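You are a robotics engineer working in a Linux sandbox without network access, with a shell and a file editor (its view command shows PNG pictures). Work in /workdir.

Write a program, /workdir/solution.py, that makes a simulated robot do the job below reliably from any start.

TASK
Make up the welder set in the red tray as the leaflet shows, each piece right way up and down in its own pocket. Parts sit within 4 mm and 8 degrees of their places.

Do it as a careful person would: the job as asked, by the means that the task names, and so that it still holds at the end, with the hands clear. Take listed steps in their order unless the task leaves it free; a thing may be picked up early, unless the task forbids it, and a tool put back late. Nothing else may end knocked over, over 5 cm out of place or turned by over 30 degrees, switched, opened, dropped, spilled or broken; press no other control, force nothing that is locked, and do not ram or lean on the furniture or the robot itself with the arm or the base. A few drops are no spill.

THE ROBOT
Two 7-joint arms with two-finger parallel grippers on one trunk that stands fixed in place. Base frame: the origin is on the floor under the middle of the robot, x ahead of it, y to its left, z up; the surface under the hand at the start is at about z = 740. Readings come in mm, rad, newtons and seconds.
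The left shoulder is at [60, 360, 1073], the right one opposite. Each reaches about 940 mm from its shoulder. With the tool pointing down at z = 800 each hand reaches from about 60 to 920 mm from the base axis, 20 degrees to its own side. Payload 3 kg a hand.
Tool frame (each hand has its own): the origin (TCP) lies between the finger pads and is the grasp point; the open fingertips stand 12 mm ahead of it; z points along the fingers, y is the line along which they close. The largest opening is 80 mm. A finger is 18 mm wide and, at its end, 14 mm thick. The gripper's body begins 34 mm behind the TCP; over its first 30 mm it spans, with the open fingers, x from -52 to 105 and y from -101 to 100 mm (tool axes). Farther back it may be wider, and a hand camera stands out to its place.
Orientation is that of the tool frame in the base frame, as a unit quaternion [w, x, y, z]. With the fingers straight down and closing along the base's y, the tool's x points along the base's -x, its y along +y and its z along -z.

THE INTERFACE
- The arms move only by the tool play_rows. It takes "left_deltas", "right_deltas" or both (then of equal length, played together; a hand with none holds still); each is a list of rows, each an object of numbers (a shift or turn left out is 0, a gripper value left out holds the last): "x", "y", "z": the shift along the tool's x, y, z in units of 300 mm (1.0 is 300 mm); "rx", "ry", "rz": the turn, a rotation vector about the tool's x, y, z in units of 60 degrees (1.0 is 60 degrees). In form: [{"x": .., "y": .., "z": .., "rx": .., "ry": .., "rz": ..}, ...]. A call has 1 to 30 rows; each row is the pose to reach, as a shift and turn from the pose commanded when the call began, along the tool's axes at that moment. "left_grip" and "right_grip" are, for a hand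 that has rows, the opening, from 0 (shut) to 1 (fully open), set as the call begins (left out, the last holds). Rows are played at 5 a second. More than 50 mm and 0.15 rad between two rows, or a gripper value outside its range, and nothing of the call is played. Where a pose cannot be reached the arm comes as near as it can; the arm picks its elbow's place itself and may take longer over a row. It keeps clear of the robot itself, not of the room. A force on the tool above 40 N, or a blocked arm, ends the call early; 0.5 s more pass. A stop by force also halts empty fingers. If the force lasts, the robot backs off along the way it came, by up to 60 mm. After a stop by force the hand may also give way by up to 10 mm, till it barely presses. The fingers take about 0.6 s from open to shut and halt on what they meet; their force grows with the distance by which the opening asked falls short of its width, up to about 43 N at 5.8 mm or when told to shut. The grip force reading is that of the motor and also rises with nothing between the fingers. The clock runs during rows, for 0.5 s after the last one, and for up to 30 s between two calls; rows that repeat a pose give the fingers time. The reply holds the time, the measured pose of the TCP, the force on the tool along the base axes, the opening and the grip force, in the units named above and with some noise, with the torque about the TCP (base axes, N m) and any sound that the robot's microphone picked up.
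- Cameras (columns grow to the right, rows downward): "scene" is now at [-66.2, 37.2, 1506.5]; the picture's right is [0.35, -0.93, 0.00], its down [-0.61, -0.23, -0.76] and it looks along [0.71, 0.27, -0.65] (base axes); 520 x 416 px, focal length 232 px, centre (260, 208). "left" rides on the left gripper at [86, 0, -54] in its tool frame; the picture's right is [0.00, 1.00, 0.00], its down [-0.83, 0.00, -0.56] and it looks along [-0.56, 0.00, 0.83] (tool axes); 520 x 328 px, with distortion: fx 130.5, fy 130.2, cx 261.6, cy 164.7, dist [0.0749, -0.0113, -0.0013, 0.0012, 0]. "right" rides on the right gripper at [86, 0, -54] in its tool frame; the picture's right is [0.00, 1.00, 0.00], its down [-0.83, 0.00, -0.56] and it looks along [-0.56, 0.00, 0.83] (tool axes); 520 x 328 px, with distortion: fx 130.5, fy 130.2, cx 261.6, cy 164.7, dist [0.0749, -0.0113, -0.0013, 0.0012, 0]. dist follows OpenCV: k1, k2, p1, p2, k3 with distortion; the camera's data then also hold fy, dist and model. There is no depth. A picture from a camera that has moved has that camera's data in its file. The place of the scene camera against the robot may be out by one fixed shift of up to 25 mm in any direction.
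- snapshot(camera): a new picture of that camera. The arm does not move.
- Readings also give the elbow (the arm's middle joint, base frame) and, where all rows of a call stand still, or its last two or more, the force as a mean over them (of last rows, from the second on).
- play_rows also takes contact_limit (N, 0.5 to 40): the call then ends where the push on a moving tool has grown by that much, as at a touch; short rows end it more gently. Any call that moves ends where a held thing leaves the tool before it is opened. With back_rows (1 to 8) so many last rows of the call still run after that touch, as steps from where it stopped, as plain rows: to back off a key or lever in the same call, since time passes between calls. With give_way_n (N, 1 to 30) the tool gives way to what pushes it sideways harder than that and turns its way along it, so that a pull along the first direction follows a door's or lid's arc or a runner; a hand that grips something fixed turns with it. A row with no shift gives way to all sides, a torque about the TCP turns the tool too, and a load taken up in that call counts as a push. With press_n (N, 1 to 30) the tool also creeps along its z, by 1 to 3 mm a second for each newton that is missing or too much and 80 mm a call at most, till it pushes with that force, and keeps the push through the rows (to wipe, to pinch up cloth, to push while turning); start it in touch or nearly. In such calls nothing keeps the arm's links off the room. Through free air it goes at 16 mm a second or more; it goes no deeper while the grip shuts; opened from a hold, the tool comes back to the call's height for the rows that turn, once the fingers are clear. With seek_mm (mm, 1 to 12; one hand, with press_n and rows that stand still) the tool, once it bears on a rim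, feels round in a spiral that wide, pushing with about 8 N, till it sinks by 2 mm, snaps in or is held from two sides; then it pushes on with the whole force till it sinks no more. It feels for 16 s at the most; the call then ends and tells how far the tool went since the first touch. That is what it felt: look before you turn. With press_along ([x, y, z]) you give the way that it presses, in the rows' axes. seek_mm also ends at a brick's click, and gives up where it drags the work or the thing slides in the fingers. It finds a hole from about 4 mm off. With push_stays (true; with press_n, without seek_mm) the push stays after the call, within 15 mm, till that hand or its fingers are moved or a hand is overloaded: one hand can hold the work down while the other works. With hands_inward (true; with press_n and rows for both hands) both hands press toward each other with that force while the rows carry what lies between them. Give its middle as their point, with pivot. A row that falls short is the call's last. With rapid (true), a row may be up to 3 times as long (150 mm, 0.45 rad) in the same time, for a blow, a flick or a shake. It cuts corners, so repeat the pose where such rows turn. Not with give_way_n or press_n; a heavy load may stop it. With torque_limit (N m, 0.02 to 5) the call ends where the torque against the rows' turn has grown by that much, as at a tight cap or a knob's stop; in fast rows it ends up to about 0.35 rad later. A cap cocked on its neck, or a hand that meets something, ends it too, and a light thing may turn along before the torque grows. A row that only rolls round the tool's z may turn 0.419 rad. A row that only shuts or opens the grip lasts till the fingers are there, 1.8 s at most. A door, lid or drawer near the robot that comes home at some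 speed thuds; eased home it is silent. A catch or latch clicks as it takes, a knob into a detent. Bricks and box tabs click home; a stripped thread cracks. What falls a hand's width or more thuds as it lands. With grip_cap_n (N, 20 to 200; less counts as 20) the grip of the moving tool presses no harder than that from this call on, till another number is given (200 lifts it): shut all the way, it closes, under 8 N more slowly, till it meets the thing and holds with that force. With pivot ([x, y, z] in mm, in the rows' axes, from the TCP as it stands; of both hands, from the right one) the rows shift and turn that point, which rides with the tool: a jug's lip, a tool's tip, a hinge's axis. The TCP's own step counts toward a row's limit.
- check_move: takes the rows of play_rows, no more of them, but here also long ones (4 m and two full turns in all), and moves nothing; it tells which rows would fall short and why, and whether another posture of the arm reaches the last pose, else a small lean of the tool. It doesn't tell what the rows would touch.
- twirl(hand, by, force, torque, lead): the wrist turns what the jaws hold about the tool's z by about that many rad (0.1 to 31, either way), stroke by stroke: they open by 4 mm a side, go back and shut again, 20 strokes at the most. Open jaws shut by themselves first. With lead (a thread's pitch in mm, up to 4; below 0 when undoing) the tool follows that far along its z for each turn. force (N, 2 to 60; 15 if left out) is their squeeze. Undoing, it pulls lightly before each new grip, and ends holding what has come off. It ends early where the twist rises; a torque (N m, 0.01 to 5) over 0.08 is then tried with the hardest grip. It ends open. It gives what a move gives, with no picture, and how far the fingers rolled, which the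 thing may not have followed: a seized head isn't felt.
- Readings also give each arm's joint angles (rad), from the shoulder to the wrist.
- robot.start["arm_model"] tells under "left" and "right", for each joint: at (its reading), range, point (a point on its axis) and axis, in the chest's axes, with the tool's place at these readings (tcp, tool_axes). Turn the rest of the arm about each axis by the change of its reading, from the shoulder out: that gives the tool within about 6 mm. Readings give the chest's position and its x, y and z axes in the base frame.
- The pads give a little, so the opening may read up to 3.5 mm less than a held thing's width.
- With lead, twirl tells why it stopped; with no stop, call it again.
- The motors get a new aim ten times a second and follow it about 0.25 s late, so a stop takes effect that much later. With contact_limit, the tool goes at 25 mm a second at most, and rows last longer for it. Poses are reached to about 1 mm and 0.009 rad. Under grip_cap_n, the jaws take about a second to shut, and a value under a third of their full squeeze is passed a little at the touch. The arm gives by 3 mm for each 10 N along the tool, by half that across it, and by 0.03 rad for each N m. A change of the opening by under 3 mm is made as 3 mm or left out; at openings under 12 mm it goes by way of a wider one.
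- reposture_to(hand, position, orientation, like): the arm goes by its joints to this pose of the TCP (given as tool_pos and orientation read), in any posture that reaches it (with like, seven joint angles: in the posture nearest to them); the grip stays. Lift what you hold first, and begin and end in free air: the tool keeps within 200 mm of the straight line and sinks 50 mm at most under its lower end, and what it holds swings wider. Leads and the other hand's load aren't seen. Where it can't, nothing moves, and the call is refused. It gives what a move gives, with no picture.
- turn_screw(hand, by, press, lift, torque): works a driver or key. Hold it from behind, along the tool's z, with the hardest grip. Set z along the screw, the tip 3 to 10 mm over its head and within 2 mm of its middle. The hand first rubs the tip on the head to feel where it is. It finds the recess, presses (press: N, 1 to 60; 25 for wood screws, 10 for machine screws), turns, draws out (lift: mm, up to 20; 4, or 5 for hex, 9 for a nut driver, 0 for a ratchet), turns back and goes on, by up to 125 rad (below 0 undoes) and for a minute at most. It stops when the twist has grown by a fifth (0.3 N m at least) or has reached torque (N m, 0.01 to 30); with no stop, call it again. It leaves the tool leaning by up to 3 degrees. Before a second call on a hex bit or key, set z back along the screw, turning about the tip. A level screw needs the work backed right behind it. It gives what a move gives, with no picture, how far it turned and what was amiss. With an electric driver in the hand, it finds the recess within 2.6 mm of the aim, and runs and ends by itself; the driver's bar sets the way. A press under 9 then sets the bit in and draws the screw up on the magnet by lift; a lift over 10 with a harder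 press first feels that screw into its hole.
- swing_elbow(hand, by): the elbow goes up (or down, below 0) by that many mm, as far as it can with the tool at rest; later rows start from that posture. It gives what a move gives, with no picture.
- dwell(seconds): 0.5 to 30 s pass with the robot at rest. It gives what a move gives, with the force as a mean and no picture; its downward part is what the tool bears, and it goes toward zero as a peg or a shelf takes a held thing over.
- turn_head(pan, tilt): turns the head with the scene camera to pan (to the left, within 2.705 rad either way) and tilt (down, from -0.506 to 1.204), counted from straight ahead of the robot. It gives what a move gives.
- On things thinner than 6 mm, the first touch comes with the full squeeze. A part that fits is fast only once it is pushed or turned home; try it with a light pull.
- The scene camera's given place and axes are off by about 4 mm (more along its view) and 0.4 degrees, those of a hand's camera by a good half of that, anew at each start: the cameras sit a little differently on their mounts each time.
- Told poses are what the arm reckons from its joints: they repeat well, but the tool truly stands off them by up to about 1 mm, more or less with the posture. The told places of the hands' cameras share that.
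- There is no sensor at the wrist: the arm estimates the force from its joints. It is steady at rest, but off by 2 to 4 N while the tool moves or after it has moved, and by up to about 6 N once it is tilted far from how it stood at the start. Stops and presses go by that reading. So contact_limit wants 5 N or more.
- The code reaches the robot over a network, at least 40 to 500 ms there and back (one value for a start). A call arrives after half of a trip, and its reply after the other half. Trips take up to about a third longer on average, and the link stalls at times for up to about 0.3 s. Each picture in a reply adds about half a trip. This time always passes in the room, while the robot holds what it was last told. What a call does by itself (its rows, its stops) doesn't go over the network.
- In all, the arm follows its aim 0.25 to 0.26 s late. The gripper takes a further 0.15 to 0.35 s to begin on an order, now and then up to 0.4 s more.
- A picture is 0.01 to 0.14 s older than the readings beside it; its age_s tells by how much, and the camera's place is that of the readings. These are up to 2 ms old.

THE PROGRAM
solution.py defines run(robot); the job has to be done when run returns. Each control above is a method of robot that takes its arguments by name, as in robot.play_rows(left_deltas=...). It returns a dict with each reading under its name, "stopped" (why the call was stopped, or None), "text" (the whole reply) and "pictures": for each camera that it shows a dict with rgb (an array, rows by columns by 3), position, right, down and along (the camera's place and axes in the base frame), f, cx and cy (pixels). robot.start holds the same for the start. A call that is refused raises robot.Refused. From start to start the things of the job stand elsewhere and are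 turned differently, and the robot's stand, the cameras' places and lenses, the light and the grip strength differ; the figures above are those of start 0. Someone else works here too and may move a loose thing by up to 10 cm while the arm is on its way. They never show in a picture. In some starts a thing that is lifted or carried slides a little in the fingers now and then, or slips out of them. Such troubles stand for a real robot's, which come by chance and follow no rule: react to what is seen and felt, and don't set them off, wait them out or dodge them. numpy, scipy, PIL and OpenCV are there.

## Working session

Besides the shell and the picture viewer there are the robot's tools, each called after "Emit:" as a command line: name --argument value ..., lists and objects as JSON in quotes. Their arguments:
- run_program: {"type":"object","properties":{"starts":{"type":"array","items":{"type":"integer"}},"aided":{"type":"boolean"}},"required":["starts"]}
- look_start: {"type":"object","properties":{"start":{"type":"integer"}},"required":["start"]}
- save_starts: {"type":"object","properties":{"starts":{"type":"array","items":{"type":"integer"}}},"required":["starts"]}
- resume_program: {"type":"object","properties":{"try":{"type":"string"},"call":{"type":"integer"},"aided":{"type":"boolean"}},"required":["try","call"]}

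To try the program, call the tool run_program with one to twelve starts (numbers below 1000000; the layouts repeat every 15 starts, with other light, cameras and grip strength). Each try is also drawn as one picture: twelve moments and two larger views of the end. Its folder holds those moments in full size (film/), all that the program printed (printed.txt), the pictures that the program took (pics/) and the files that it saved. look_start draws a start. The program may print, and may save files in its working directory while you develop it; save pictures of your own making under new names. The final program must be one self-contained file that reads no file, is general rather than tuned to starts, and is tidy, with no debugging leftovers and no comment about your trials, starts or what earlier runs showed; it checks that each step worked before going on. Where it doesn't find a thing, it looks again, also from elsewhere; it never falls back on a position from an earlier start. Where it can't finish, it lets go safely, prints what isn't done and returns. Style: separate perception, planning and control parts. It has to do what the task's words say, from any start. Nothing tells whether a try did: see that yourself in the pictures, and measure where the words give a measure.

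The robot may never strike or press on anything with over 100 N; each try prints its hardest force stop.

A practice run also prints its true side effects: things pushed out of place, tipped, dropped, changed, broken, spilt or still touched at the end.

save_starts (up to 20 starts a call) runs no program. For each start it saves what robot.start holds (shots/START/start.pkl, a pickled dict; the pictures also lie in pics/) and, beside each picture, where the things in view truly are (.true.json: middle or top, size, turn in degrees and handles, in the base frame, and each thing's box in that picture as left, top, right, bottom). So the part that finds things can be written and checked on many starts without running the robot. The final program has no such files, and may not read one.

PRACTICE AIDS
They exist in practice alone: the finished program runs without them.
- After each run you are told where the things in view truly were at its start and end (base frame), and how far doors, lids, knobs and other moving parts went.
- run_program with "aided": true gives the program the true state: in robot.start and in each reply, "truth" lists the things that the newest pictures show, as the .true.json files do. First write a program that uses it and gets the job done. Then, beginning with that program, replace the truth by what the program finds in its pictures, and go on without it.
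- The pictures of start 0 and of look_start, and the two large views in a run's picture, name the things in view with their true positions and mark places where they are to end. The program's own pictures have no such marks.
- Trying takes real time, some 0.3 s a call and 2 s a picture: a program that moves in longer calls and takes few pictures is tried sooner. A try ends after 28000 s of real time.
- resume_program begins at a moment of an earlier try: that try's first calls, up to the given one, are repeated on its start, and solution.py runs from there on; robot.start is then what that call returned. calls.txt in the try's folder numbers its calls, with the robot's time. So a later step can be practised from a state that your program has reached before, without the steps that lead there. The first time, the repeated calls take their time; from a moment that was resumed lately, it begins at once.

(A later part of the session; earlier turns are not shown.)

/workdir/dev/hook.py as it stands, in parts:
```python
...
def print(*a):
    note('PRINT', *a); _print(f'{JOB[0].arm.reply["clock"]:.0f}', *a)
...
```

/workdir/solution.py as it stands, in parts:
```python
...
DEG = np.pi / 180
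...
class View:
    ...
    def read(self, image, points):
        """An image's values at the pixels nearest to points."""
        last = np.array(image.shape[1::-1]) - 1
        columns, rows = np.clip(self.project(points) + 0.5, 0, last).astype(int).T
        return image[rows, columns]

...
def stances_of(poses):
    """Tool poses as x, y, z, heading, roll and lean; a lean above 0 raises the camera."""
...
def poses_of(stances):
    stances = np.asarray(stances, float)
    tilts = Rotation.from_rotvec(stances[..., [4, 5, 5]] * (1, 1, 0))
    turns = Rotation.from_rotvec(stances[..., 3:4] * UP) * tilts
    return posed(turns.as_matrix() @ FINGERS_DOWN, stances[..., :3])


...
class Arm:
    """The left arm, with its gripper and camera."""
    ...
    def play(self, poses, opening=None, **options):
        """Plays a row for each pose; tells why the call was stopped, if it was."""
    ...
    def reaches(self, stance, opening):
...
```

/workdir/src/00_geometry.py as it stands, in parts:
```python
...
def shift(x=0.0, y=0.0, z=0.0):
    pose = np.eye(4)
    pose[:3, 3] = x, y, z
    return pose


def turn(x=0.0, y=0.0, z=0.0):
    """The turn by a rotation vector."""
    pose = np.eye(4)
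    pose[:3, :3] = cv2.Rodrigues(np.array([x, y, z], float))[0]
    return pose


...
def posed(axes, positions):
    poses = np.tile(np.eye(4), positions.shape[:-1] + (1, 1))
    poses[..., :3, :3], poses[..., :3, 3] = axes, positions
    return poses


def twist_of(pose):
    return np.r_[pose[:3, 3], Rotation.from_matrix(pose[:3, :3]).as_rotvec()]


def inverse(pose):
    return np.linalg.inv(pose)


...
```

Emit:
resume_program --try "023_start15" --call 262 --aided true

```text
start 15: the program crashed; ended at 501 s after 6 calls; force stops 0; side effects: ws tape is still touched; picture: runs/024_start15/film.png
truly, at the start (base frame, mm): moulded set tray middle [610.0, 371.0, 752.0], turned -89.0 degrees; twenty millimetre socket die middle [726.0, -5.0, 754.0], turned 95.0 degrees; twenty millimetre spigot die middle [435.0, 377.0, 755.0], turned -40.0 degrees; twenty-five millimetre socket die middle [528.0, 54.0, 755.0], turned -78.0 degrees; twenty-five millimetre spigot die middle [817.0, 91.0, 756.0], turned 130.0 degrees; thirty-two millimetre socket die middle [666.0, 155.0, 756.0], turned -28.0 degrees; thirty-two millimetre spigot die middle [433.0, 227.0, 757.0], turned -45.0 degrees; forty millimetre socket die middle [447.0, 108.0, 758.0], turned -118.0 degrees; forty millimetre spigot die middle [499.0, -17.0, 759.0], turned 162.0 degrees; tested pipe welder middle [743.0, 669.0, 768.0], turned -1.0 degrees; welder stand middle [456.0, 745.0, 759.0], turned -58.0 degrees; wax marker middle [785.0, 796.0, 748.0], turned -86.0 degrees; round tape measure middle [350.0, 475.0, 751.0], turned -47.0 degrees; ceramic spacer middle [552.0, -95.0, 752.0], turned -90.0 degrees; ceramic spacer middle [500.0, -95.0, 752.0], turned -90.0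 degrees; short spacer middle [605.0, -80.0, 747.0], turned -90.0 degrees
truly, at the end (base frame, mm): moulded set tray middle [610.0, 371.0, 752.0], turned -89.0 degrees; twenty millimetre socket die middle [580.0, 504.0, 766.0], turned 91.0 degrees; twenty millimetre spigot die middle [520.0, 503.0, 769.0], turned -45.0 degrees; twenty-five millimetre socket die middle [581.0, 450.0, 767.0], turned -79.0 degrees; twenty-five millimetre spigot die middle [521.0, 449.0, 770.0], turned 153.0 degrees; thirty-two millimetre socket die middle [582.0, 388.0, 768.0], turned -29.0 degrees; thirty-two millimetre spigot die middle [523.0, 387.0, 771.0], turned -45.0 degrees; forty millimetre socket die middle [584.0, 318.0, 770.0], turned -119.0 degrees; forty millimetre spigot die middle [524.0, 317.0, 773.0], turned 158.0 degrees; tested pipe welder middle [743.0, 669.0, 768.0], turned -1.0 degrees; welder stand middle [456.0, 745.0, 759.0], turned -58.0 degrees; wax marker middle [785.0, 796.0, 748.0], turned -86.0 degrees; round tape measure middle [397.0, 538.0, 821.0], turned -69.0 degrees; mounting flange middle [515.0, -655.0, 747.0], turned -90.0 degrees; heat shield middle [510.0, -225.0, 747.0], turned -90.0 degrees
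start [ 402.8   542.8   813.   -129.79    0.17   -2.61] [-0.3   0.52 -0.27  2.14 -2.86 -0.57  0.1 ] [267.8, 446.8, 1309.0]
clock: 496.8
left_tool_pos: [402.8, 542.8, 813.0]
left_orientation: [0.011, 0.905, 0.424, -0.02]
left_contact_force: [0.5, 0.2, -1.6]
left_moment: [0.09, -0.08, -0.02]
left_opening: 50.8
left_finger_force: 39.9
left_joint angles: [-0.298, 0.515, -0.271, 2.136, -2.861, -0.567, 0.098]
left_elbow: [267.8, 446.8, 1309.0]
left hand out of reach, approached as far as the arm can: row 7 (row 7: joint 5, 6 at its end (1 is at the shoulder); short by 7.0 mm and 0.105 rad)
right_tool_pos: [349.7, -449.3, 
left hand would fall short: row 1 (row 1: joint 5, 6 at its end (1 is at the shoulder); short by 37.0 mm and 0.576 rad; another posture of the arm reaches the last pose)
['stopped', 'text', 'left hand would fall short', 'truth', 'pictures']
left hand would fall short: row 1 (row 1: joint 5, 6 at its end (1 is at the shoulder); short by 145.0 mm and 0.0 rad; another posture of the arm reaches the last pose)
the arm fell short
risen [ 400.3   541.3   828.8  -129.79    0.51   -1.88] [-0.28  0.46 -0.29  2.16 -2.87 -0.57  0.1 ] [257.2, 441.0, 1320.1]
Traceback (most recent call last):
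  File "solution.py", line 2047, in run
    raise SystemError('experiment')
SystemError: experiment
```

```bash
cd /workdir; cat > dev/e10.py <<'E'

def run(robot):
    np.set_printoptions(precision=2, suppress=True, linewidth=200)
    a = Arm.__new__(Arm); a.robot, a.reply = robot, robot.start
    a.aim, a.doubt, a.hold, a.bumped = a.pose, a.READING_NOISE, None, False
    def show(t): print(t, stances_of(a.pose) / (1, 1, 1, DEG, DEG, DEG), np.array(a.reply['left_joint angles']), a.reply['left_elbow'], a.reply['left_opening'], a.reply['clock'])
    show('start')
    st = stances_of(a.pose); st[2] = 1040; st[4:] = 0
    goal = poses_of(st); x, y, z, w = Rotation.from_matrix(goal[:3, :3]).as_quat()
    out = np.arctan2(st[1] - 360, st[0] - 60)
    a.reply = robot.reposture_to(hand='left', position=goal[:3, 3].tolist(), orientation=[w, x, y, z], like=[-out, -0.3, 0, 2.4, 0, 1.0, st[3] - out])
    print(a.reply['text'][-700:])
    show('after')
    raise SystemError('experiment')
E
cat src/*.py dev/e10.py > solution.py
```

```text
(no output)
```

Emit:
resume_program --try "023_start15" --call 262

```text
start 15: the program crashed; ended at 497 s after 1 calls; force stops 0; side effects: ws tape is still touched; picture: runs/025_start15/film.png
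truly, at the start (base frame, mm): moulded set tray middle [610.0, 371.0, 752.0], turned -89.0 degrees; twenty millimetre socket die middle [726.0, -5.0, 754.0], turned 95.0 degrees; twenty millimetre spigot die middle [435.0, 377.0, 755.0], turned -40.0 degrees; twenty-five millimetre socket die middle [528.0, 54.0, 755.0], turned -78.0 degrees; twenty-five millimetre spigot die middle [817.0, 91.0, 756.0], turned 130.0 degrees; thirty-two millimetre socket die middle [666.0, 155.0, 756.0], turned -28.0 degrees; thirty-two millimetre spigot die middle [433.0, 227.0, 757.0], turned -45.0 degrees; forty millimetre socket die middle [447.0, 108.0, 758.0], turned -118.0 degrees; forty millimetre spigot die middle [499.0, -17.0, 759.0], turned 162.0 degrees; tested pipe welder middle [743.0, 669.0, 768.0], turned -1.0 degrees; welder stand middle [456.0, 745.0, 759.0], turned -58.0 degrees; wax marker middle [785.0, 796.0, 748.0], turned -86.0 degrees; round tape measure middle [350.0, 475.0, 751.0], turned -47.0 degrees; ceramic spacer middle [552.0, -95.0, 752.0], turned -90.0 degrees; ceramic spacer middle [500.0, -95.0, 752.0], turned -90.0 degrees; short spacer middle [605.0, -80.0, 747.0], turned -90.0 degrees
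truly, at the end (base frame, mm): moulded set tray middle [610.0, 371.0, 752.0], turned -89.0 degrees; twenty millimetre socket die middle [580.0, 504.0, 766.0], turned 91.0 degrees; twenty millimetre spigot die middle [520.0, 503.0, 769.0], turned -45.0 degrees; twenty-five millimetre socket die middle [581.0, 450.0, 767.0], turned -79.0 degrees; twenty-five millimetre spigot die middle [521.0, 449.0, 770.0], turned 153.0 degrees; thirty-two millimetre socket die middle [582.0, 388.0, 768.0], turned -29.0 degrees; thirty-two millimetre spigot die middle [523.0, 387.0, 771.0], turned -45.0 degrees; forty millimetre socket die middle [584.0, 318.0, 770.0], turned -119.0 degrees; forty millimetre spigot die middle [524.0, 317.0, 773.0], turned 158.0 degrees; tested pipe welder middle [743.0, 669.0, 768.0], turned -1.0 degrees; welder stand middle [456.0, 745.0, 759.0], turned -58.0 degrees; wax marker middle [785.0, 796.0, 748.0], turned -86.0 degrees; round tape measure middle [400.0, 539.0, 805.0], turned -68.0 degrees; mounting flange middle [515.0, -655.0, 747.0], turned -90.0 degrees; heat shield middle [510.0, -225.0, 747.0], turned -90.0 degrees
start [ 402.8   542.8   813.   -129.79    0.17   -2.61] [-0.3   0.52 -0.27  2.14 -2.86 -0.57  0.1 ] [267.8, 446.8, 1309.0] 50.8 496.8
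Traceback (most recent call last):
  File "solution.py", line 2043, in run
    a.reply = robot.reposture_to(hand='left', position=goal[:3, 3].tolist(), orientation=[w, x, y, z], like=[-out, -0.3, 0, 2.4, 0, 1.0, st[3] - out])
              ~~~~~~~~~~~~~~~~~~^^^^^^^^^^^^^^^^^^^^^^^^^^^^^^^^^^^^^^^^^^^^^^^^^^^^^^^^^^^^^^^^^^^^^^^^^^^^^^^^^^^^^^^^^^^^^^^^^^^^^^^^^^^^^^^^^^^^^^
Refused: it found no way there; nothing moved
```

```bash
cd /workdir && cat > dev/e10.py <<'E'

def run(robot):
    np.set_printoptions(precision=2, suppress=True, linewidth=200)
    a = Arm.__new__(Arm); a.robot, a.reply = robot, robot.start
    a.aim, a.doubt, a.hold, a.bumped = a.pose, a.READING_NOISE, None, False
    def show(t): print(t, stances_of(a.pose) / (1, 1, 1, DEG, DEG, DEG), np.array(a.reply['left_joint angles']), a.reply['left_elbow'], a.reply['left_opening'], a.reply['clock'])
    show('start')
    for like, z, dh in product((1, 0), (1040, 950, 880), (0, 60, 108, 160, 220)):
        st = stances_of(a.pose); st[2] = z; st[4:] = 0; st[3] += dh * DEG
        goal = poses_of(st); x, y, z, w = Rotation.from_matrix(goal[:3, :3]).as_quat()
        out = np.arctan2(st[1] - 360, st[0] - 60)
        try:
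            a.reply = robot.reposture_to(hand='left', position=goal[:3, 3].tolist(), orientation=[float(v) for v in (w, x, y, z)], **({'like': [float(v) for v in (-out, -0.3, 0, 2.4, 0, 1.0, st[3] - out)]} if like else {}))
        except robot.Refused as e:
            print(like, st[2], dh, e); continue
        print(like, st[2], dh, 'OK', a.reply['stopped']); break
    show('after')
    raise SystemError('experiment')
E
cat src/*.py dev/e10.py > solution.py
```

```text
(no output)
```

Emit:
resume_program --try "023_start15" --call 262

```text
start 15: the program crashed; ended at 501 s after 30 calls; force stops 0; side effects: ws tape is still touched; picture: runs/026_start15/film.png
truly, at the start (base frame, mm): moulded set tray middle [610.0, 371.0, 752.0], turned -89.0 degrees; twenty millimetre socket die middle [726.0, -5.0, 754.0], turned 95.0 degrees; twenty millimetre spigot die middle [435.0, 377.0, 755.0], turned -40.0 degrees; twenty-five millimetre socket die middle [528.0, 54.0, 755.0], turned -78.0 degrees; twenty-five millimetre spigot die middle [817.0, 91.0, 756.0], turned 130.0 degrees; thirty-two millimetre socket die middle [666.0, 155.0, 756.0], turned -28.0 degrees; thirty-two millimetre spigot die middle [433.0, 227.0, 757.0], turned -45.0 degrees; forty millimetre socket die middle [447.0, 108.0, 758.0], turned -118.0 degrees; forty millimetre spigot die middle [499.0, -17.0, 759.0], turned 162.0 degrees; tested pipe welder middle [743.0, 669.0, 768.0], turned -1.0 degrees; welder stand middle [456.0, 745.0, 759.0], turned -58.0 degrees; wax marker middle [785.0, 796.0, 748.0], turned -86.0 degrees; round tape measure middle [350.0, 475.0, 751.0], turned -47.0 degrees; ceramic spacer middle [552.0, -95.0, 752.0], turned -90.0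 degrees; ceramic spacer middle [500.0, -95.0, 752.0], turned -90.0 degrees; short spacer middle [605.0, -80.0, 747.0], turned -90.0 degrees
truly, at the end (base frame, mm): moulded set tray middle [610.0, 371.0, 752.0], turned -89.0 degrees; twenty millimetre socket die middle [580.0, 504.0, 766.0], turned 91.0 degrees; twenty millimetre spigot die middle [520.0, 503.0, 769.0], turned -45.0 degrees; twenty-five millimetre socket die middle [581.0, 450.0, 767.0], turned -79.0 degrees; twenty-five millimetre spigot die middle [521.0, 449.0, 770.0], turned 153.0 degrees; thirty-two millimetre socket die middle [582.0, 388.0, 768.0], turned -29.0 degrees; thirty-two millimetre spigot die middle [523.0, 387.0, 771.0], turned -45.0 degrees; forty millimetre socket die middle [584.0, 318.0, 770.0], turned -119.0 degrees; forty millimetre spigot die middle [524.0, 317.0, 773.0], turned 158.0 degrees; tested pipe welder middle [743.0, 669.0, 768.0], turned -1.0 degrees; welder stand middle [456.0, 745.0, 759.0], turned -58.0 degrees; wax marker middle [785.0, 796.0, 748.0], turned -86.0 degrees; round tape measure middle [400.0, 539.0, 805.0], turned -68.0 degrees; mounting flange middle [515.0, -655.0, 747.0], turned -90.0 degrees; heat shield middle [510.0, -225.0, 747.0], turned -90.0 degrees
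start [ 402.8   542.8   813.   -129.79    0.17   -2.61] [-0.3   0.52 -0.27  2.14 -2.86 -0.57  0.1 ] [267.8, 446.8, 1309.0] 50.8 496.8
1 1040.0 0 it found no way there; nothing moved
1 1040.0 60 it found no way there; nothing moved
1 1040.0 108 it found no way there; nothing moved
1 1040.0 160 it found no way there; nothing moved
1 1040.0 220 it found no way there; nothing moved
1 950.0 0 it found no way there; nothing moved
1 950.0 60 it found no way there; nothing moved
1 950.0 108 it found no way there; nothing moved
1 950.0 160 it found no way there; nothing moved
1 950.0 220 it found no way there; nothing moved
1 880.0 0 it found no way there; nothing moved
1 880.0 60 it found no way there; nothing moved
1 880.0 108 it found no way there; nothing moved
1 880.0 160 it found no way there; nothing moved
1 880.0 220 it found no way there; nothing moved
0 1040.0 0 it found no way there; nothing moved
0 1040.0 60 it found no way there; nothing moved
0 1040.0 108 it found no way there; nothing moved
0 1040.0 160 it found no way there; nothing moved
0 1040.0 220 it found no way there; nothing moved
0 950.0 0 it found no way there; nothing moved
0 950.0 60 it found no way there; nothing moved
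0 950.0 108 it found no way there; nothing moved
0 950.0 160 it found no way there; nothing moved
0 950.0 220 it found no way there; nothing moved
0 880.0 0 it found no way there; nothing moved
0 880.0 60 it found no way there; nothing moved
0 880.0 108 it found no way there; nothing moved
0 880.0 160 it found no way there; nothing moved
0 880.0 220 it found no way there; nothing moved
after [ 402.8   542.8   813.   -129.79    0.17   -2.61] [-0.3   0.52 -0.27  2.14 -2.86 -0.57  0.1 ] [267.8, 446.8, 1309.0] 50.8 496.8
Traceback (most recent call last):
  File "solution.py", line 2050, in run
    raise SystemError('experiment')
SystemError: experiment
```

```bash
cd /workdir && python3 - <<'E'
s=open('dev/e10.py').read()
s=s.replace("    for like, z, dh in","""    print(a.reaches(np.array([410, 520, 830, -137 * DEG, 0, 20 * DEG]), None)); show('back')
    for like, z, dh in""").replace("print(like, st[2], dh, e); continue","print(like, st[2], dh, end='; '); continue")
open('dev/e10.py','w').write(s)
E
cat src/*.py dev/e10.py > solution.py
```

```text
(no output)
```

Emit:
resume_program --try "023_start15" --call 262

```text
start 15: the program crashed; ended at 509 s after 22 calls; force stops 0; side effects: ws tape is still touched; picture: runs/027_start15/film.png
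truly, at the start (base frame, mm): moulded set tray middle [610.0, 371.0, 752.0], turned -89.0 degrees; twenty millimetre socket die middle [726.0, -5.0, 754.0], turned 95.0 degrees; twenty millimetre spigot die middle [435.0, 377.0, 755.0], turned -40.0 degrees; twenty-five millimetre socket die middle [528.0, 54.0, 755.0], turned -78.0 degrees; twenty-five millimetre spigot die middle [817.0, 91.0, 756.0], turned 130.0 degrees; thirty-two millimetre socket die middle [666.0, 155.0, 756.0], turned -28.0 degrees; thirty-two millimetre spigot die middle [433.0, 227.0, 757.0], turned -45.0 degrees; forty millimetre socket die middle [447.0, 108.0, 758.0], turned -118.0 degrees; forty millimetre spigot die middle [499.0, -17.0, 759.0], turned 162.0 degrees; tested pipe welder middle [743.0, 669.0, 768.0], turned -1.0 degrees; welder stand middle [456.0, 745.0, 759.0], turned -58.0 degrees; wax marker middle [785.0, 796.0, 748.0], turned -86.0 degrees; round tape measure middle [350.0, 475.0, 751.0], turned -47.0 degrees; ceramic spacer middle [552.0, -95.0, 752.0], turned -90.0 degrees; ceramic spacer middle [500.0, -95.0, 752.0], turned -90.0 degrees; short spacer middle [605.0, -80.0, 747.0], turned -90.0 degrees
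truly, at the end (base frame, mm): moulded set tray middle [610.0, 371.0, 752.0], turned -89.0 degrees; twenty millimetre socket die middle [580.0, 504.0, 766.0], turned 91.0 degrees; twenty millimetre spigot die middle [520.0, 503.0, 769.0], turned -45.0 degrees; twenty-five millimetre socket die middle [581.0, 450.0, 767.0], turned -79.0 degrees; twenty-five millimetre spigot die middle [521.0, 449.0, 770.0], turned 153.0 degrees; thirty-two millimetre socket die middle [582.0, 388.0, 768.0], turned -29.0 degrees; thirty-two millimetre spigot die middle [523.0, 387.0, 771.0], turned -45.0 degrees; forty millimetre socket die middle [584.0, 318.0, 770.0], turned -119.0 degrees; forty millimetre spigot die middle [524.0, 317.0, 773.0], turned 158.0 degrees; tested pipe welder middle [743.0, 669.0, 768.0], turned -1.0 degrees; welder stand middle [456.0, 745.0, 759.0], turned -58.0 degrees; round tape measure middle [406.0, 518.0, 942.0], turned -76.0 degrees; mounting flange middle [515.0, -655.0, 747.0], turned -90.0 degrees; heat shield middle [510.0, -225.0, 747.0], turned -90.0 degrees
start [ 402.8   542.8   813.   -129.79    0.17   -2.61] [-0.3   0.52 -0.27  2.14 -2.86 -0.57  0.1 ] [267.8, 446.8, 1309.0] 50.8 496.8
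True
back [ 409.6   520.6   830.4  -136.87    0.02   19.81] [ 0.18  0.28 -0.61  2.44 -2.86 -0.14  0.1 ] [218.8, 379.1, 1357.0] 50.8 499.0
1 1040.0 0; 1 1040.0 60; 1 1040.0 108; 1 1040.0 160; 1 1040.0 220; 1 950.0 0; 1 950.0 60; 1 950.0 108; 1 950.0 160; 1 950.0 220; 1 880.0 0; 1 880.0 60; 1 880.0 108; 1 880.0 160; 1 880.0 220; 0 1040.0 0; 0 1040.0 60; 0 1040.0 108; 0 1040.0 160; 0 1040.0 220; 0 950.0 0 OK None
after [ 409.6   520.5   950.1  -136.57    0.15    0.06] [-2.67  0.48  2.18  2.71 -0.55  0.79 -2.41] [-1.0, 466.9, 1375.0] 50.8 508.5
Traceback (most recent call last):
  File "solution.py", line 2051, in run
    raise SystemError('experiment')
SystemError: experiment
```

```bash
cd /workdir && cat > dev/kin.py <<'E'
from lib import *
from scipy.optimize import least_squares
M=pickle.load(open(sorted(glob.glob('/workdir/shots/*/start.pkl'))[0],'rb'))['arm_model']['left']
def fk(q):
    T=np.eye(4)
    for a,at,p,ax in zip(q,M['at'],M['point'],M['axis']):
        T=T@shift(*p)@turn(*np.array(ax)*(a-at))@shift(*-np.array(p))
    return shift(z=1072.8)@T@posed(np.array(M['tool_axes']).T,np.array(M['tcp']))
def ik(goal,like):
    f=lambda q:np.r_[twist_of(inverse(goal)@fk(q))*(1,1,1,300,300,300),(q-like)*.1]
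    return least_squares(f,like).x
if __name__=='__main__':
    q0=np.array([0.18,0.28,-0.61,2.44,-2.86,-0.14,0.1]); s0=stances_of(fk(q0)); print(s0/(1,1,1,DEG,DEG,DEG))
    for z,dh in product((1040,950),(0,108,220)):
        st=s0.copy(); st[2]=z; st[4:]=0; st[3]+=dh*DEG; out=np.arctan2(st[1]-360,st[0]-60)
        q1=ik(poses_of(st),np.array([-out,-.3,0,2.4,0,1,st[3]-out]))
        P=np.array([fk(q0+(q1-q0)*t)[:3,3] for t in np.linspace(0,1,21)])
        print(z,dh,q1,'side',np.linalg.norm(P[:,:2]-P[0,:2],axis=1).max().round(),'low',P[:,2].min().round())
    for name,q in (('start',M['at']),):
        print(np.array(q))
E
cd dev; python3 kin.py
```

```text
[ 413.41  520.65  832.09 -136.62    0.4    20.31]
1040 0 [-0.43 -0.45  0.    2.62 -0.    0.98 -2.81] side 122.0 low 832.0
1040 108 [-0.43 -0.45 -0.    2.62 -0.    0.98 -0.93] side 122.0 low 832.0
1040 220 [-0.43 -0.45  0.    2.62 -0.    0.98  1.03] side 122.0 low 832.0
950 0 [-0.43 -0.28  0.    2.73 -0.    0.69 -2.81] side 94.0 low 832.0
950 108 [-0.43 -0.28 -0.    2.73 -0.    0.69 -0.93] side 94.0 low 832.0
950 220 [-0.43 -0.28  0.    2.73 -0.    0.69  1.03] side 94.0 low 832.0
[-0.23 -0.61  0.03  2.86  0.03  0.89 -0.22]
```

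```bash
cd /workdir && cat > dev/e10.py <<'E'

def run(robot):
    import pickle
    np.set_printoptions(precision=2, suppress=True, linewidth=200)
    a = Arm.__new__(Arm); a.robot, a.reply = robot, robot.start
    a.aim, a.doubt, a.hold, a.bumped = a.pose, a.READING_NOISE, None, False
    def show(t): print(t, stances_of(a.pose) / (1, 1, 1, DEG, DEG, DEG), np.array(a.reply['left_joint angles']), a.reply['left_elbow'], a.reply['left_opening'], a.reply['clock'])
    show('start')
    M = MODEL
    def fk(q):
        T = np.eye(4)
        for x, at, p, ax in zip(q, M['at'], M['point'], M['axis']):
            T = T @ shift(*p) @ turn(*np.array(ax) * (x - at)) @ shift(*-np.array(p))
        return shift(z=1072.8) @ T @ posed(np.array(M['tool_axes']).T, np.array(M['tcp']))
    q0 = np.array(a.reply['left_joint angles']); st = stances_of(a.pose)
    q1 = np.array([-np.arctan2(st[1] - 360, st[0] - 60), -0.4, 0, 2.55, 0, 1.0, -0.8])
    P = np.array([fk(q) for q in np.linspace(q0, q1, 61)])
    for k in range(6):
        print(a.play(P[1 + 10 * k:11 + 10 * k]), np.linspace(q0, q1, 61)[10 + 10 * k]); show('')
    raise SystemError('experiment')
E
python3 - <<'E' >> dev/e10.py
import pickle,glob
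print('MODEL =',pickle.load(open(sorted(glob.glob('/workdir/shots/*/start.pkl'))[0],'rb'))['arm_model']['left'])
E
cat src/*.py dev/e10.py > solution.py
```

```text
(no output)
```

Emit:
resume_program --try "023_start15" --call 262

```text
start 15: the program crashed; ended at 508 s after 6 calls; force stops 0; side effects: ws tape is still touched; picture: runs/028_start15/film.png
truly, at the start (base frame, mm): moulded set tray middle [610.0, 371.0, 752.0], turned -89.0 degrees; twenty millimetre socket die middle [726.0, -5.0, 754.0], turned 95.0 degrees; twenty millimetre spigot die middle [435.0, 377.0, 755.0], turned -40.0 degrees; twenty-five millimetre socket die middle [528.0, 54.0, 755.0], turned -78.0 degrees; twenty-five millimetre spigot die middle [817.0, 91.0, 756.0], turned 130.0 degrees; thirty-two millimetre socket die middle [666.0, 155.0, 756.0], turned -28.0 degrees; thirty-two millimetre spigot die middle [433.0, 227.0, 757.0], turned -45.0 degrees; forty millimetre socket die middle [447.0, 108.0, 758.0], turned -118.0 degrees; forty millimetre spigot die middle [499.0, -17.0, 759.0], turned 162.0 degrees; tested pipe welder middle [743.0, 669.0, 768.0], turned -1.0 degrees; welder stand middle [456.0, 745.0, 759.0], turned -58.0 degrees; wax marker middle [785.0, 796.0, 748.0], turned -86.0 degrees; round tape measure middle [350.0, 475.0, 751.0], turned -47.0 degrees; ceramic spacer middle [552.0, -95.0, 752.0], turned -90.0 degrees; ceramic spacer middle [500.0, -95.0, 752.0], turned -90.0 degrees; short spacer middle [605.0, -80.0, 747.0], turned -90.0 degrees
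truly, at the end (base frame, mm): moulded set tray middle [610.0, 371.0, 752.0], turned -89.0 degrees; twenty millimetre socket die middle [580.0, 504.0, 766.0], turned 91.0 degrees; twenty millimetre spigot die middle [520.0, 503.0, 769.0], turned -45.0 degrees; twenty-five millimetre socket die middle [581.0, 450.0, 767.0], turned -79.0 degrees; twenty-five millimetre spigot die middle [521.0, 449.0, 770.0], turned 153.0 degrees; thirty-two millimetre socket die middle [582.0, 388.0, 768.0], turned -29.0 degrees; thirty-two millimetre spigot die middle [523.0, 387.0, 771.0], turned -45.0 degrees; forty millimetre socket die middle [584.0, 318.0, 770.0], turned -119.0 degrees; forty millimetre spigot die middle [524.0, 317.0, 773.0], turned 158.0 degrees; tested pipe welder middle [743.0, 669.0, 768.0], turned -1.0 degrees; welder stand middle [456.0, 745.0, 759.0], turned -58.0 degrees; round tape measure middle [537.0, 642.0, 1027.0], turned -14.0 degrees; mounting flange middle [515.0, -655.0, 747.0], turned -90.0 degrees; heat shield middle [510.0, -225.0, 747.0], turned -90.0 degrees
start [ 402.8   542.8   813.   -129.79    0.17   -2.61] [-0.3   0.52 -0.27  2.14 -2.86 -0.57  0.1 ] [267.8, 446.8, 1309.0] 50.8 496.8
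None [-0.33  0.36 -0.23  2.21 -2.38 -0.31 -0.05]
 [ 507.6   531.9   857.1  -112.59   18.26   11.38] [-0.36  0.36 -0.19  2.2  -2.42 -0.3  -0.01] [229.8, 441.1, 1340.0] 50.8 499.4
None [-0.36  0.21 -0.18  2.27 -1.91 -0.04 -0.2 ]
 [572.7  566.6  928.6  -91.79  31.46  19.22] [-0.03  0.26 -0.51  2.2  -2.13 -0.12  0.08] [209.0, 404.9, 1360.0] 50.8 502.1
None [-0.39  0.06 -0.14  2.34 -1.43  0.22 -0.35]
 [576.1  615.2  996.5  -67.28  37.88  18.59] [ 0.77  0.74 -1.52  2.11 -1.87 -0.47  0.5 ] [272.0, 268.0, 1303.9] 50.8 504.7
None [-0.43 -0.1  -0.09  2.41 -0.95  0.48 -0.5 ]
 [ 534.2   641.4  1034.2   -46.08   35.29   14.25] [ 0.66  0.58 -1.31  1.86 -2.88 -0.57  1.72] [260.0, 305.1, 1325.0] 50.8 507.4
None [-0.46 -0.25 -0.05  2.48 -0.48  0.74 -0.65]
 [ 531.8   639.7  1034.8   -45.49   35.11   13.71] [ 0.67  0.58 -1.31  1.87 -2.87 -0.57  1.72] [257.9, 305.0, 1326.0] 50.8 508.2
Traceback (most recent call last):
  File "solution.py", line 1559, in call
    return getattr(self.robot, control)(**arguments)
           ~~~~~~~~~~~~~~~~~~~~~~~~~~~~^^^^^^^^^^^^^
Refused: row 1 steps farther than a row can; nothing moved

The above exception was the direct cause of the following exception:

Traceback (most recent call last):
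  File "solution.py", line 2051, in run
    print(a.play(P[1 + 10 * k:11 + 10 * k]), np.linspace(q0, q1, 61)[10 + 10 * k]); show('')
          ~~~~~~^^^^^^^^^^^^^^^^^^^^^^^^^^^
  File "solution.py", line 1571, in play
    self.reply = self.call("play_rows", left_deltas=rows_between(self.aim, poses), **options)
                 ~~~~~~~~~^^^^^^^^^^^^^^^^^^^^^^^^^^^^^^^^^^^^^^^^^^^^^^^^^^^^^^^^^^^^^^^^^^^
  File "solution.py", line 1561, in call
    raise Setback(f"a call was refused ({refusal})") from refusal
<run_path>.Setback: a call was refused (row 1 steps farther than a row can; nothing moved)
```

```bash
cd /workdir && python3 - <<'E'
s=open('dev/e10.py').read()
a=s.index("    P = np.array"); b=s.index("    raise SystemError")
s=s[:a]+"""    qm = q1.copy(); qm[4] = q0[4]
    for A, B in ((q0, qm), (qm, q1)):
        for k in range(3):
            Q = np.linspace(A, B, 61)[1 + 20 * k:21 + 20 * k]
            try: print(a.play(np.array([fk(q) for q in Q])), Q[-1]); show('')
            except Setback as e: print(e)
"""+s[b:]
s=s.replace("raise SystemError('experiment')","raise SystemExit(1)")
open('dev/e10.py','w').write(s)
E
cat src/*.py dev/e10.py > solution.py
```

```text
(no output)
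```

Emit:
resume_program --try "023_start15" --call 262

```text
start 15: the program crashed; ended at 525 s after 6 calls; force stops 0; side effects: ws tape is still touched; picture: runs/029_start15/film.png
truly, at the start (base frame, mm): moulded set tray middle [610.0, 371.0, 752.0], turned -89.0 degrees; twenty millimetre socket die middle [726.0, -5.0, 754.0], turned 95.0 degrees; twenty millimetre spigot die middle [435.0, 377.0, 755.0], turned -40.0 degrees; twenty-five millimetre socket die middle [528.0, 54.0, 755.0], turned -78.0 degrees; twenty-five millimetre spigot die middle [817.0, 91.0, 756.0], turned 130.0 degrees; thirty-two millimetre socket die middle [666.0, 155.0, 756.0], turned -28.0 degrees; thirty-two millimetre spigot die middle [433.0, 227.0, 757.0], turned -45.0 degrees; forty millimetre socket die middle [447.0, 108.0, 758.0], turned -118.0 degrees; forty millimetre spigot die middle [499.0, -17.0, 759.0], turned 162.0 degrees; tested pipe welder middle [743.0, 669.0, 768.0], turned -1.0 degrees; welder stand middle [456.0, 745.0, 759.0], turned -58.0 degrees; wax marker middle [785.0, 796.0, 748.0], turned -86.0 degrees; round tape measure middle [350.0, 475.0, 751.0], turned -47.0 degrees; ceramic spacer middle [552.0, -95.0, 752.0], turned -90.0 degrees; ceramic spacer middle [500.0, -95.0, 752.0], turned -90.0 degrees; short spacer middle [605.0, -80.0, 747.0], turned -90.0 degrees
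truly, at the end (base frame, mm): moulded set tray middle [610.0, 371.0, 752.0], turned -89.0 degrees; twenty millimetre socket die middle [580.0, 504.0, 766.0], turned 91.0 degrees; twenty millimetre spigot die middle [520.0, 503.0, 769.0], turned -45.0 degrees; twenty-five millimetre socket die middle [581.0, 450.0, 767.0], turned -79.0 degrees; twenty-five millimetre spigot die middle [521.0, 449.0, 770.0], turned 153.0 degrees; thirty-two millimetre socket die middle [582.0, 388.0, 768.0], turned -29.0 degrees; thirty-two millimetre spigot die middle [523.0, 387.0, 771.0], turned -45.0 degrees; forty millimetre socket die middle [584.0, 318.0, 770.0], turned -119.0 degrees; forty millimetre spigot die middle [524.0, 317.0, 773.0], turned 158.0 degrees; tested pipe welder middle [743.0, 669.0, 768.0], turned -1.0 degrees; welder stand middle [456.0, 745.0, 759.0], turned -58.0 degrees; wax marker middle [785.0, 796.0, 748.0], turned -86.0 degrees; round tape measure middle [422.0, 550.0, 1039.0], turned 42.0 degrees; mounting flange middle [515.0, -655.0, 747.0], turned -90.0 degrees; heat shield middle [510.0, -225.0, 747.0], turned -90.0 degrees
start [ 402.8   542.8   813.   -129.79    0.17   -2.61] [-0.3   0.52 -0.27  2.14 -2.86 -0.57  0.1 ] [267.8, 446.8, 1309.0] 50.8 496.8
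None [-0.36  0.21 -0.18  2.27 -2.86 -0.04 -0.2 ]
 [ 496.6   598.2   894.   -145.18    1.46   35.41] [-0.61  0.2   0.02  2.3  -2.64 -0.02 -0.48] [178.8, 441.1, 1366.0] 50.8 501.5
None [-0.43 -0.09 -0.09  2.41 -2.86  0.48 -0.5 ]
 [ 550.2   643.4  1054.1  -158.84  -20.39   70.79] [-0.46 -0.09 -0.05  2.41 -2.86  0.48 -0.5 ] [105.0, 386.9, 1394.8] 50.8 506.2
None [-0.49 -0.4   0.    2.55 -2.86  1.   -0.8 ]
 [ 522.3   646.   1255.   -168.5   -58.13   95.77] [-0.56 -0.4   0.07  2.54 -2.85  0.98 -0.78] [23.0, 330.0, 1395.9] 50.8 510.8
None [-0.49 -0.4   0.    2.55 -1.91  1.   -0.8 ]
 [ 443.3   699.7  1187.7   -92.66    9.52   85.65] [-0.53 -0.4   0.03  2.55 -1.9   0.99 -0.8 ] [21.0, 334.1, 1396.0] 50.8 515.5
None [-0.49 -0.4   0.    2.55 -0.95  1.   -0.8 ]
 [ 395.9   655.7  1091.9   -49.3    20.97   40.04] [-0.42 -0.4  -0.06  2.54 -0.97  1.02 -0.79] [14.9, 345.0, 1396.0] 50.8 520.1
None [-0.49 -0.4   0.    2.55  0.    1.   -0.8 ]
 [ 418.5   550.9  1047.5   -17.95   -0.39    0.29] [-0.26 -0.41 -0.22  2.55 -0.1   1.   -0.72] [4.9, 365.0, 1395.0] 50.8 524.8
```

```bash
cd /workdir; ls; ls dev; wc -l src/*.py; cat dev/build.sh
```

```text
__pycache__
dev
pics
runs
shots
solution.py
src
start0
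v
ba_tray.py
base.py
base2.py
build.sh
cal.pkl
cam0.py
cases.py
collect.py
e1.py
e10.py
e2.py
e3.py
e4.py
e5.py
e6.py
e7.py
e8.py
e9.py
ed.py
events.py
held2.py
helderr.py
hook.py
hover.py
inhand.py
inject.py
kin.py
layouts.py
lib.py
misplace.py
mk.py
mk.sh
mont.py
mount.py
only.py
pairs.py
plain.py
seatcases.py
seats.py
seeks.py
sf1.py
sf2.py
sf3.py
shapefit.py
slips.py
src_v1
src_v2
src_v2b
src_v3
story.sh
t_cal.py
t_checks.py
t_find.py
t_hand.py
t_lab.py
t_o.py
t_plan.py
t_rank.py
t_seat2.py
t_seat2b.py
t_seated.py
t_slide.py
t_sp.py
t_stray.py
t_tumble.py
t_w.py
tr.sh
truths.pkl
two.sh
world0.pkl
world1.pkl
world10.pkl
world11.pkl
world12.pkl
world13.pkl
world14.pkl
world2.pkl
world3.pkl
world4.pkl
world5.pkl
world6.pkl
world7.pkl
world8.pkl
world9.pkl
  113 src/00_geometry.py
  235 src/10_set.py
  314 src/20_view.py
  246 src/25_find.py
  138 src/26_stray.py
   96 src/27_check.py
  370 src/30_plan.py
  157 src/40_control.py
  363 src/50_job.py
 2032 total
#!/bin/bash
# dev/build.sh [extra files]: solution.py = all of src + extras (dev/hook.py for logging)
cd /workdir; cat src/*.py "$@" > solution.py; python3 -m py_compile solution.py && wc -l solution.py
```

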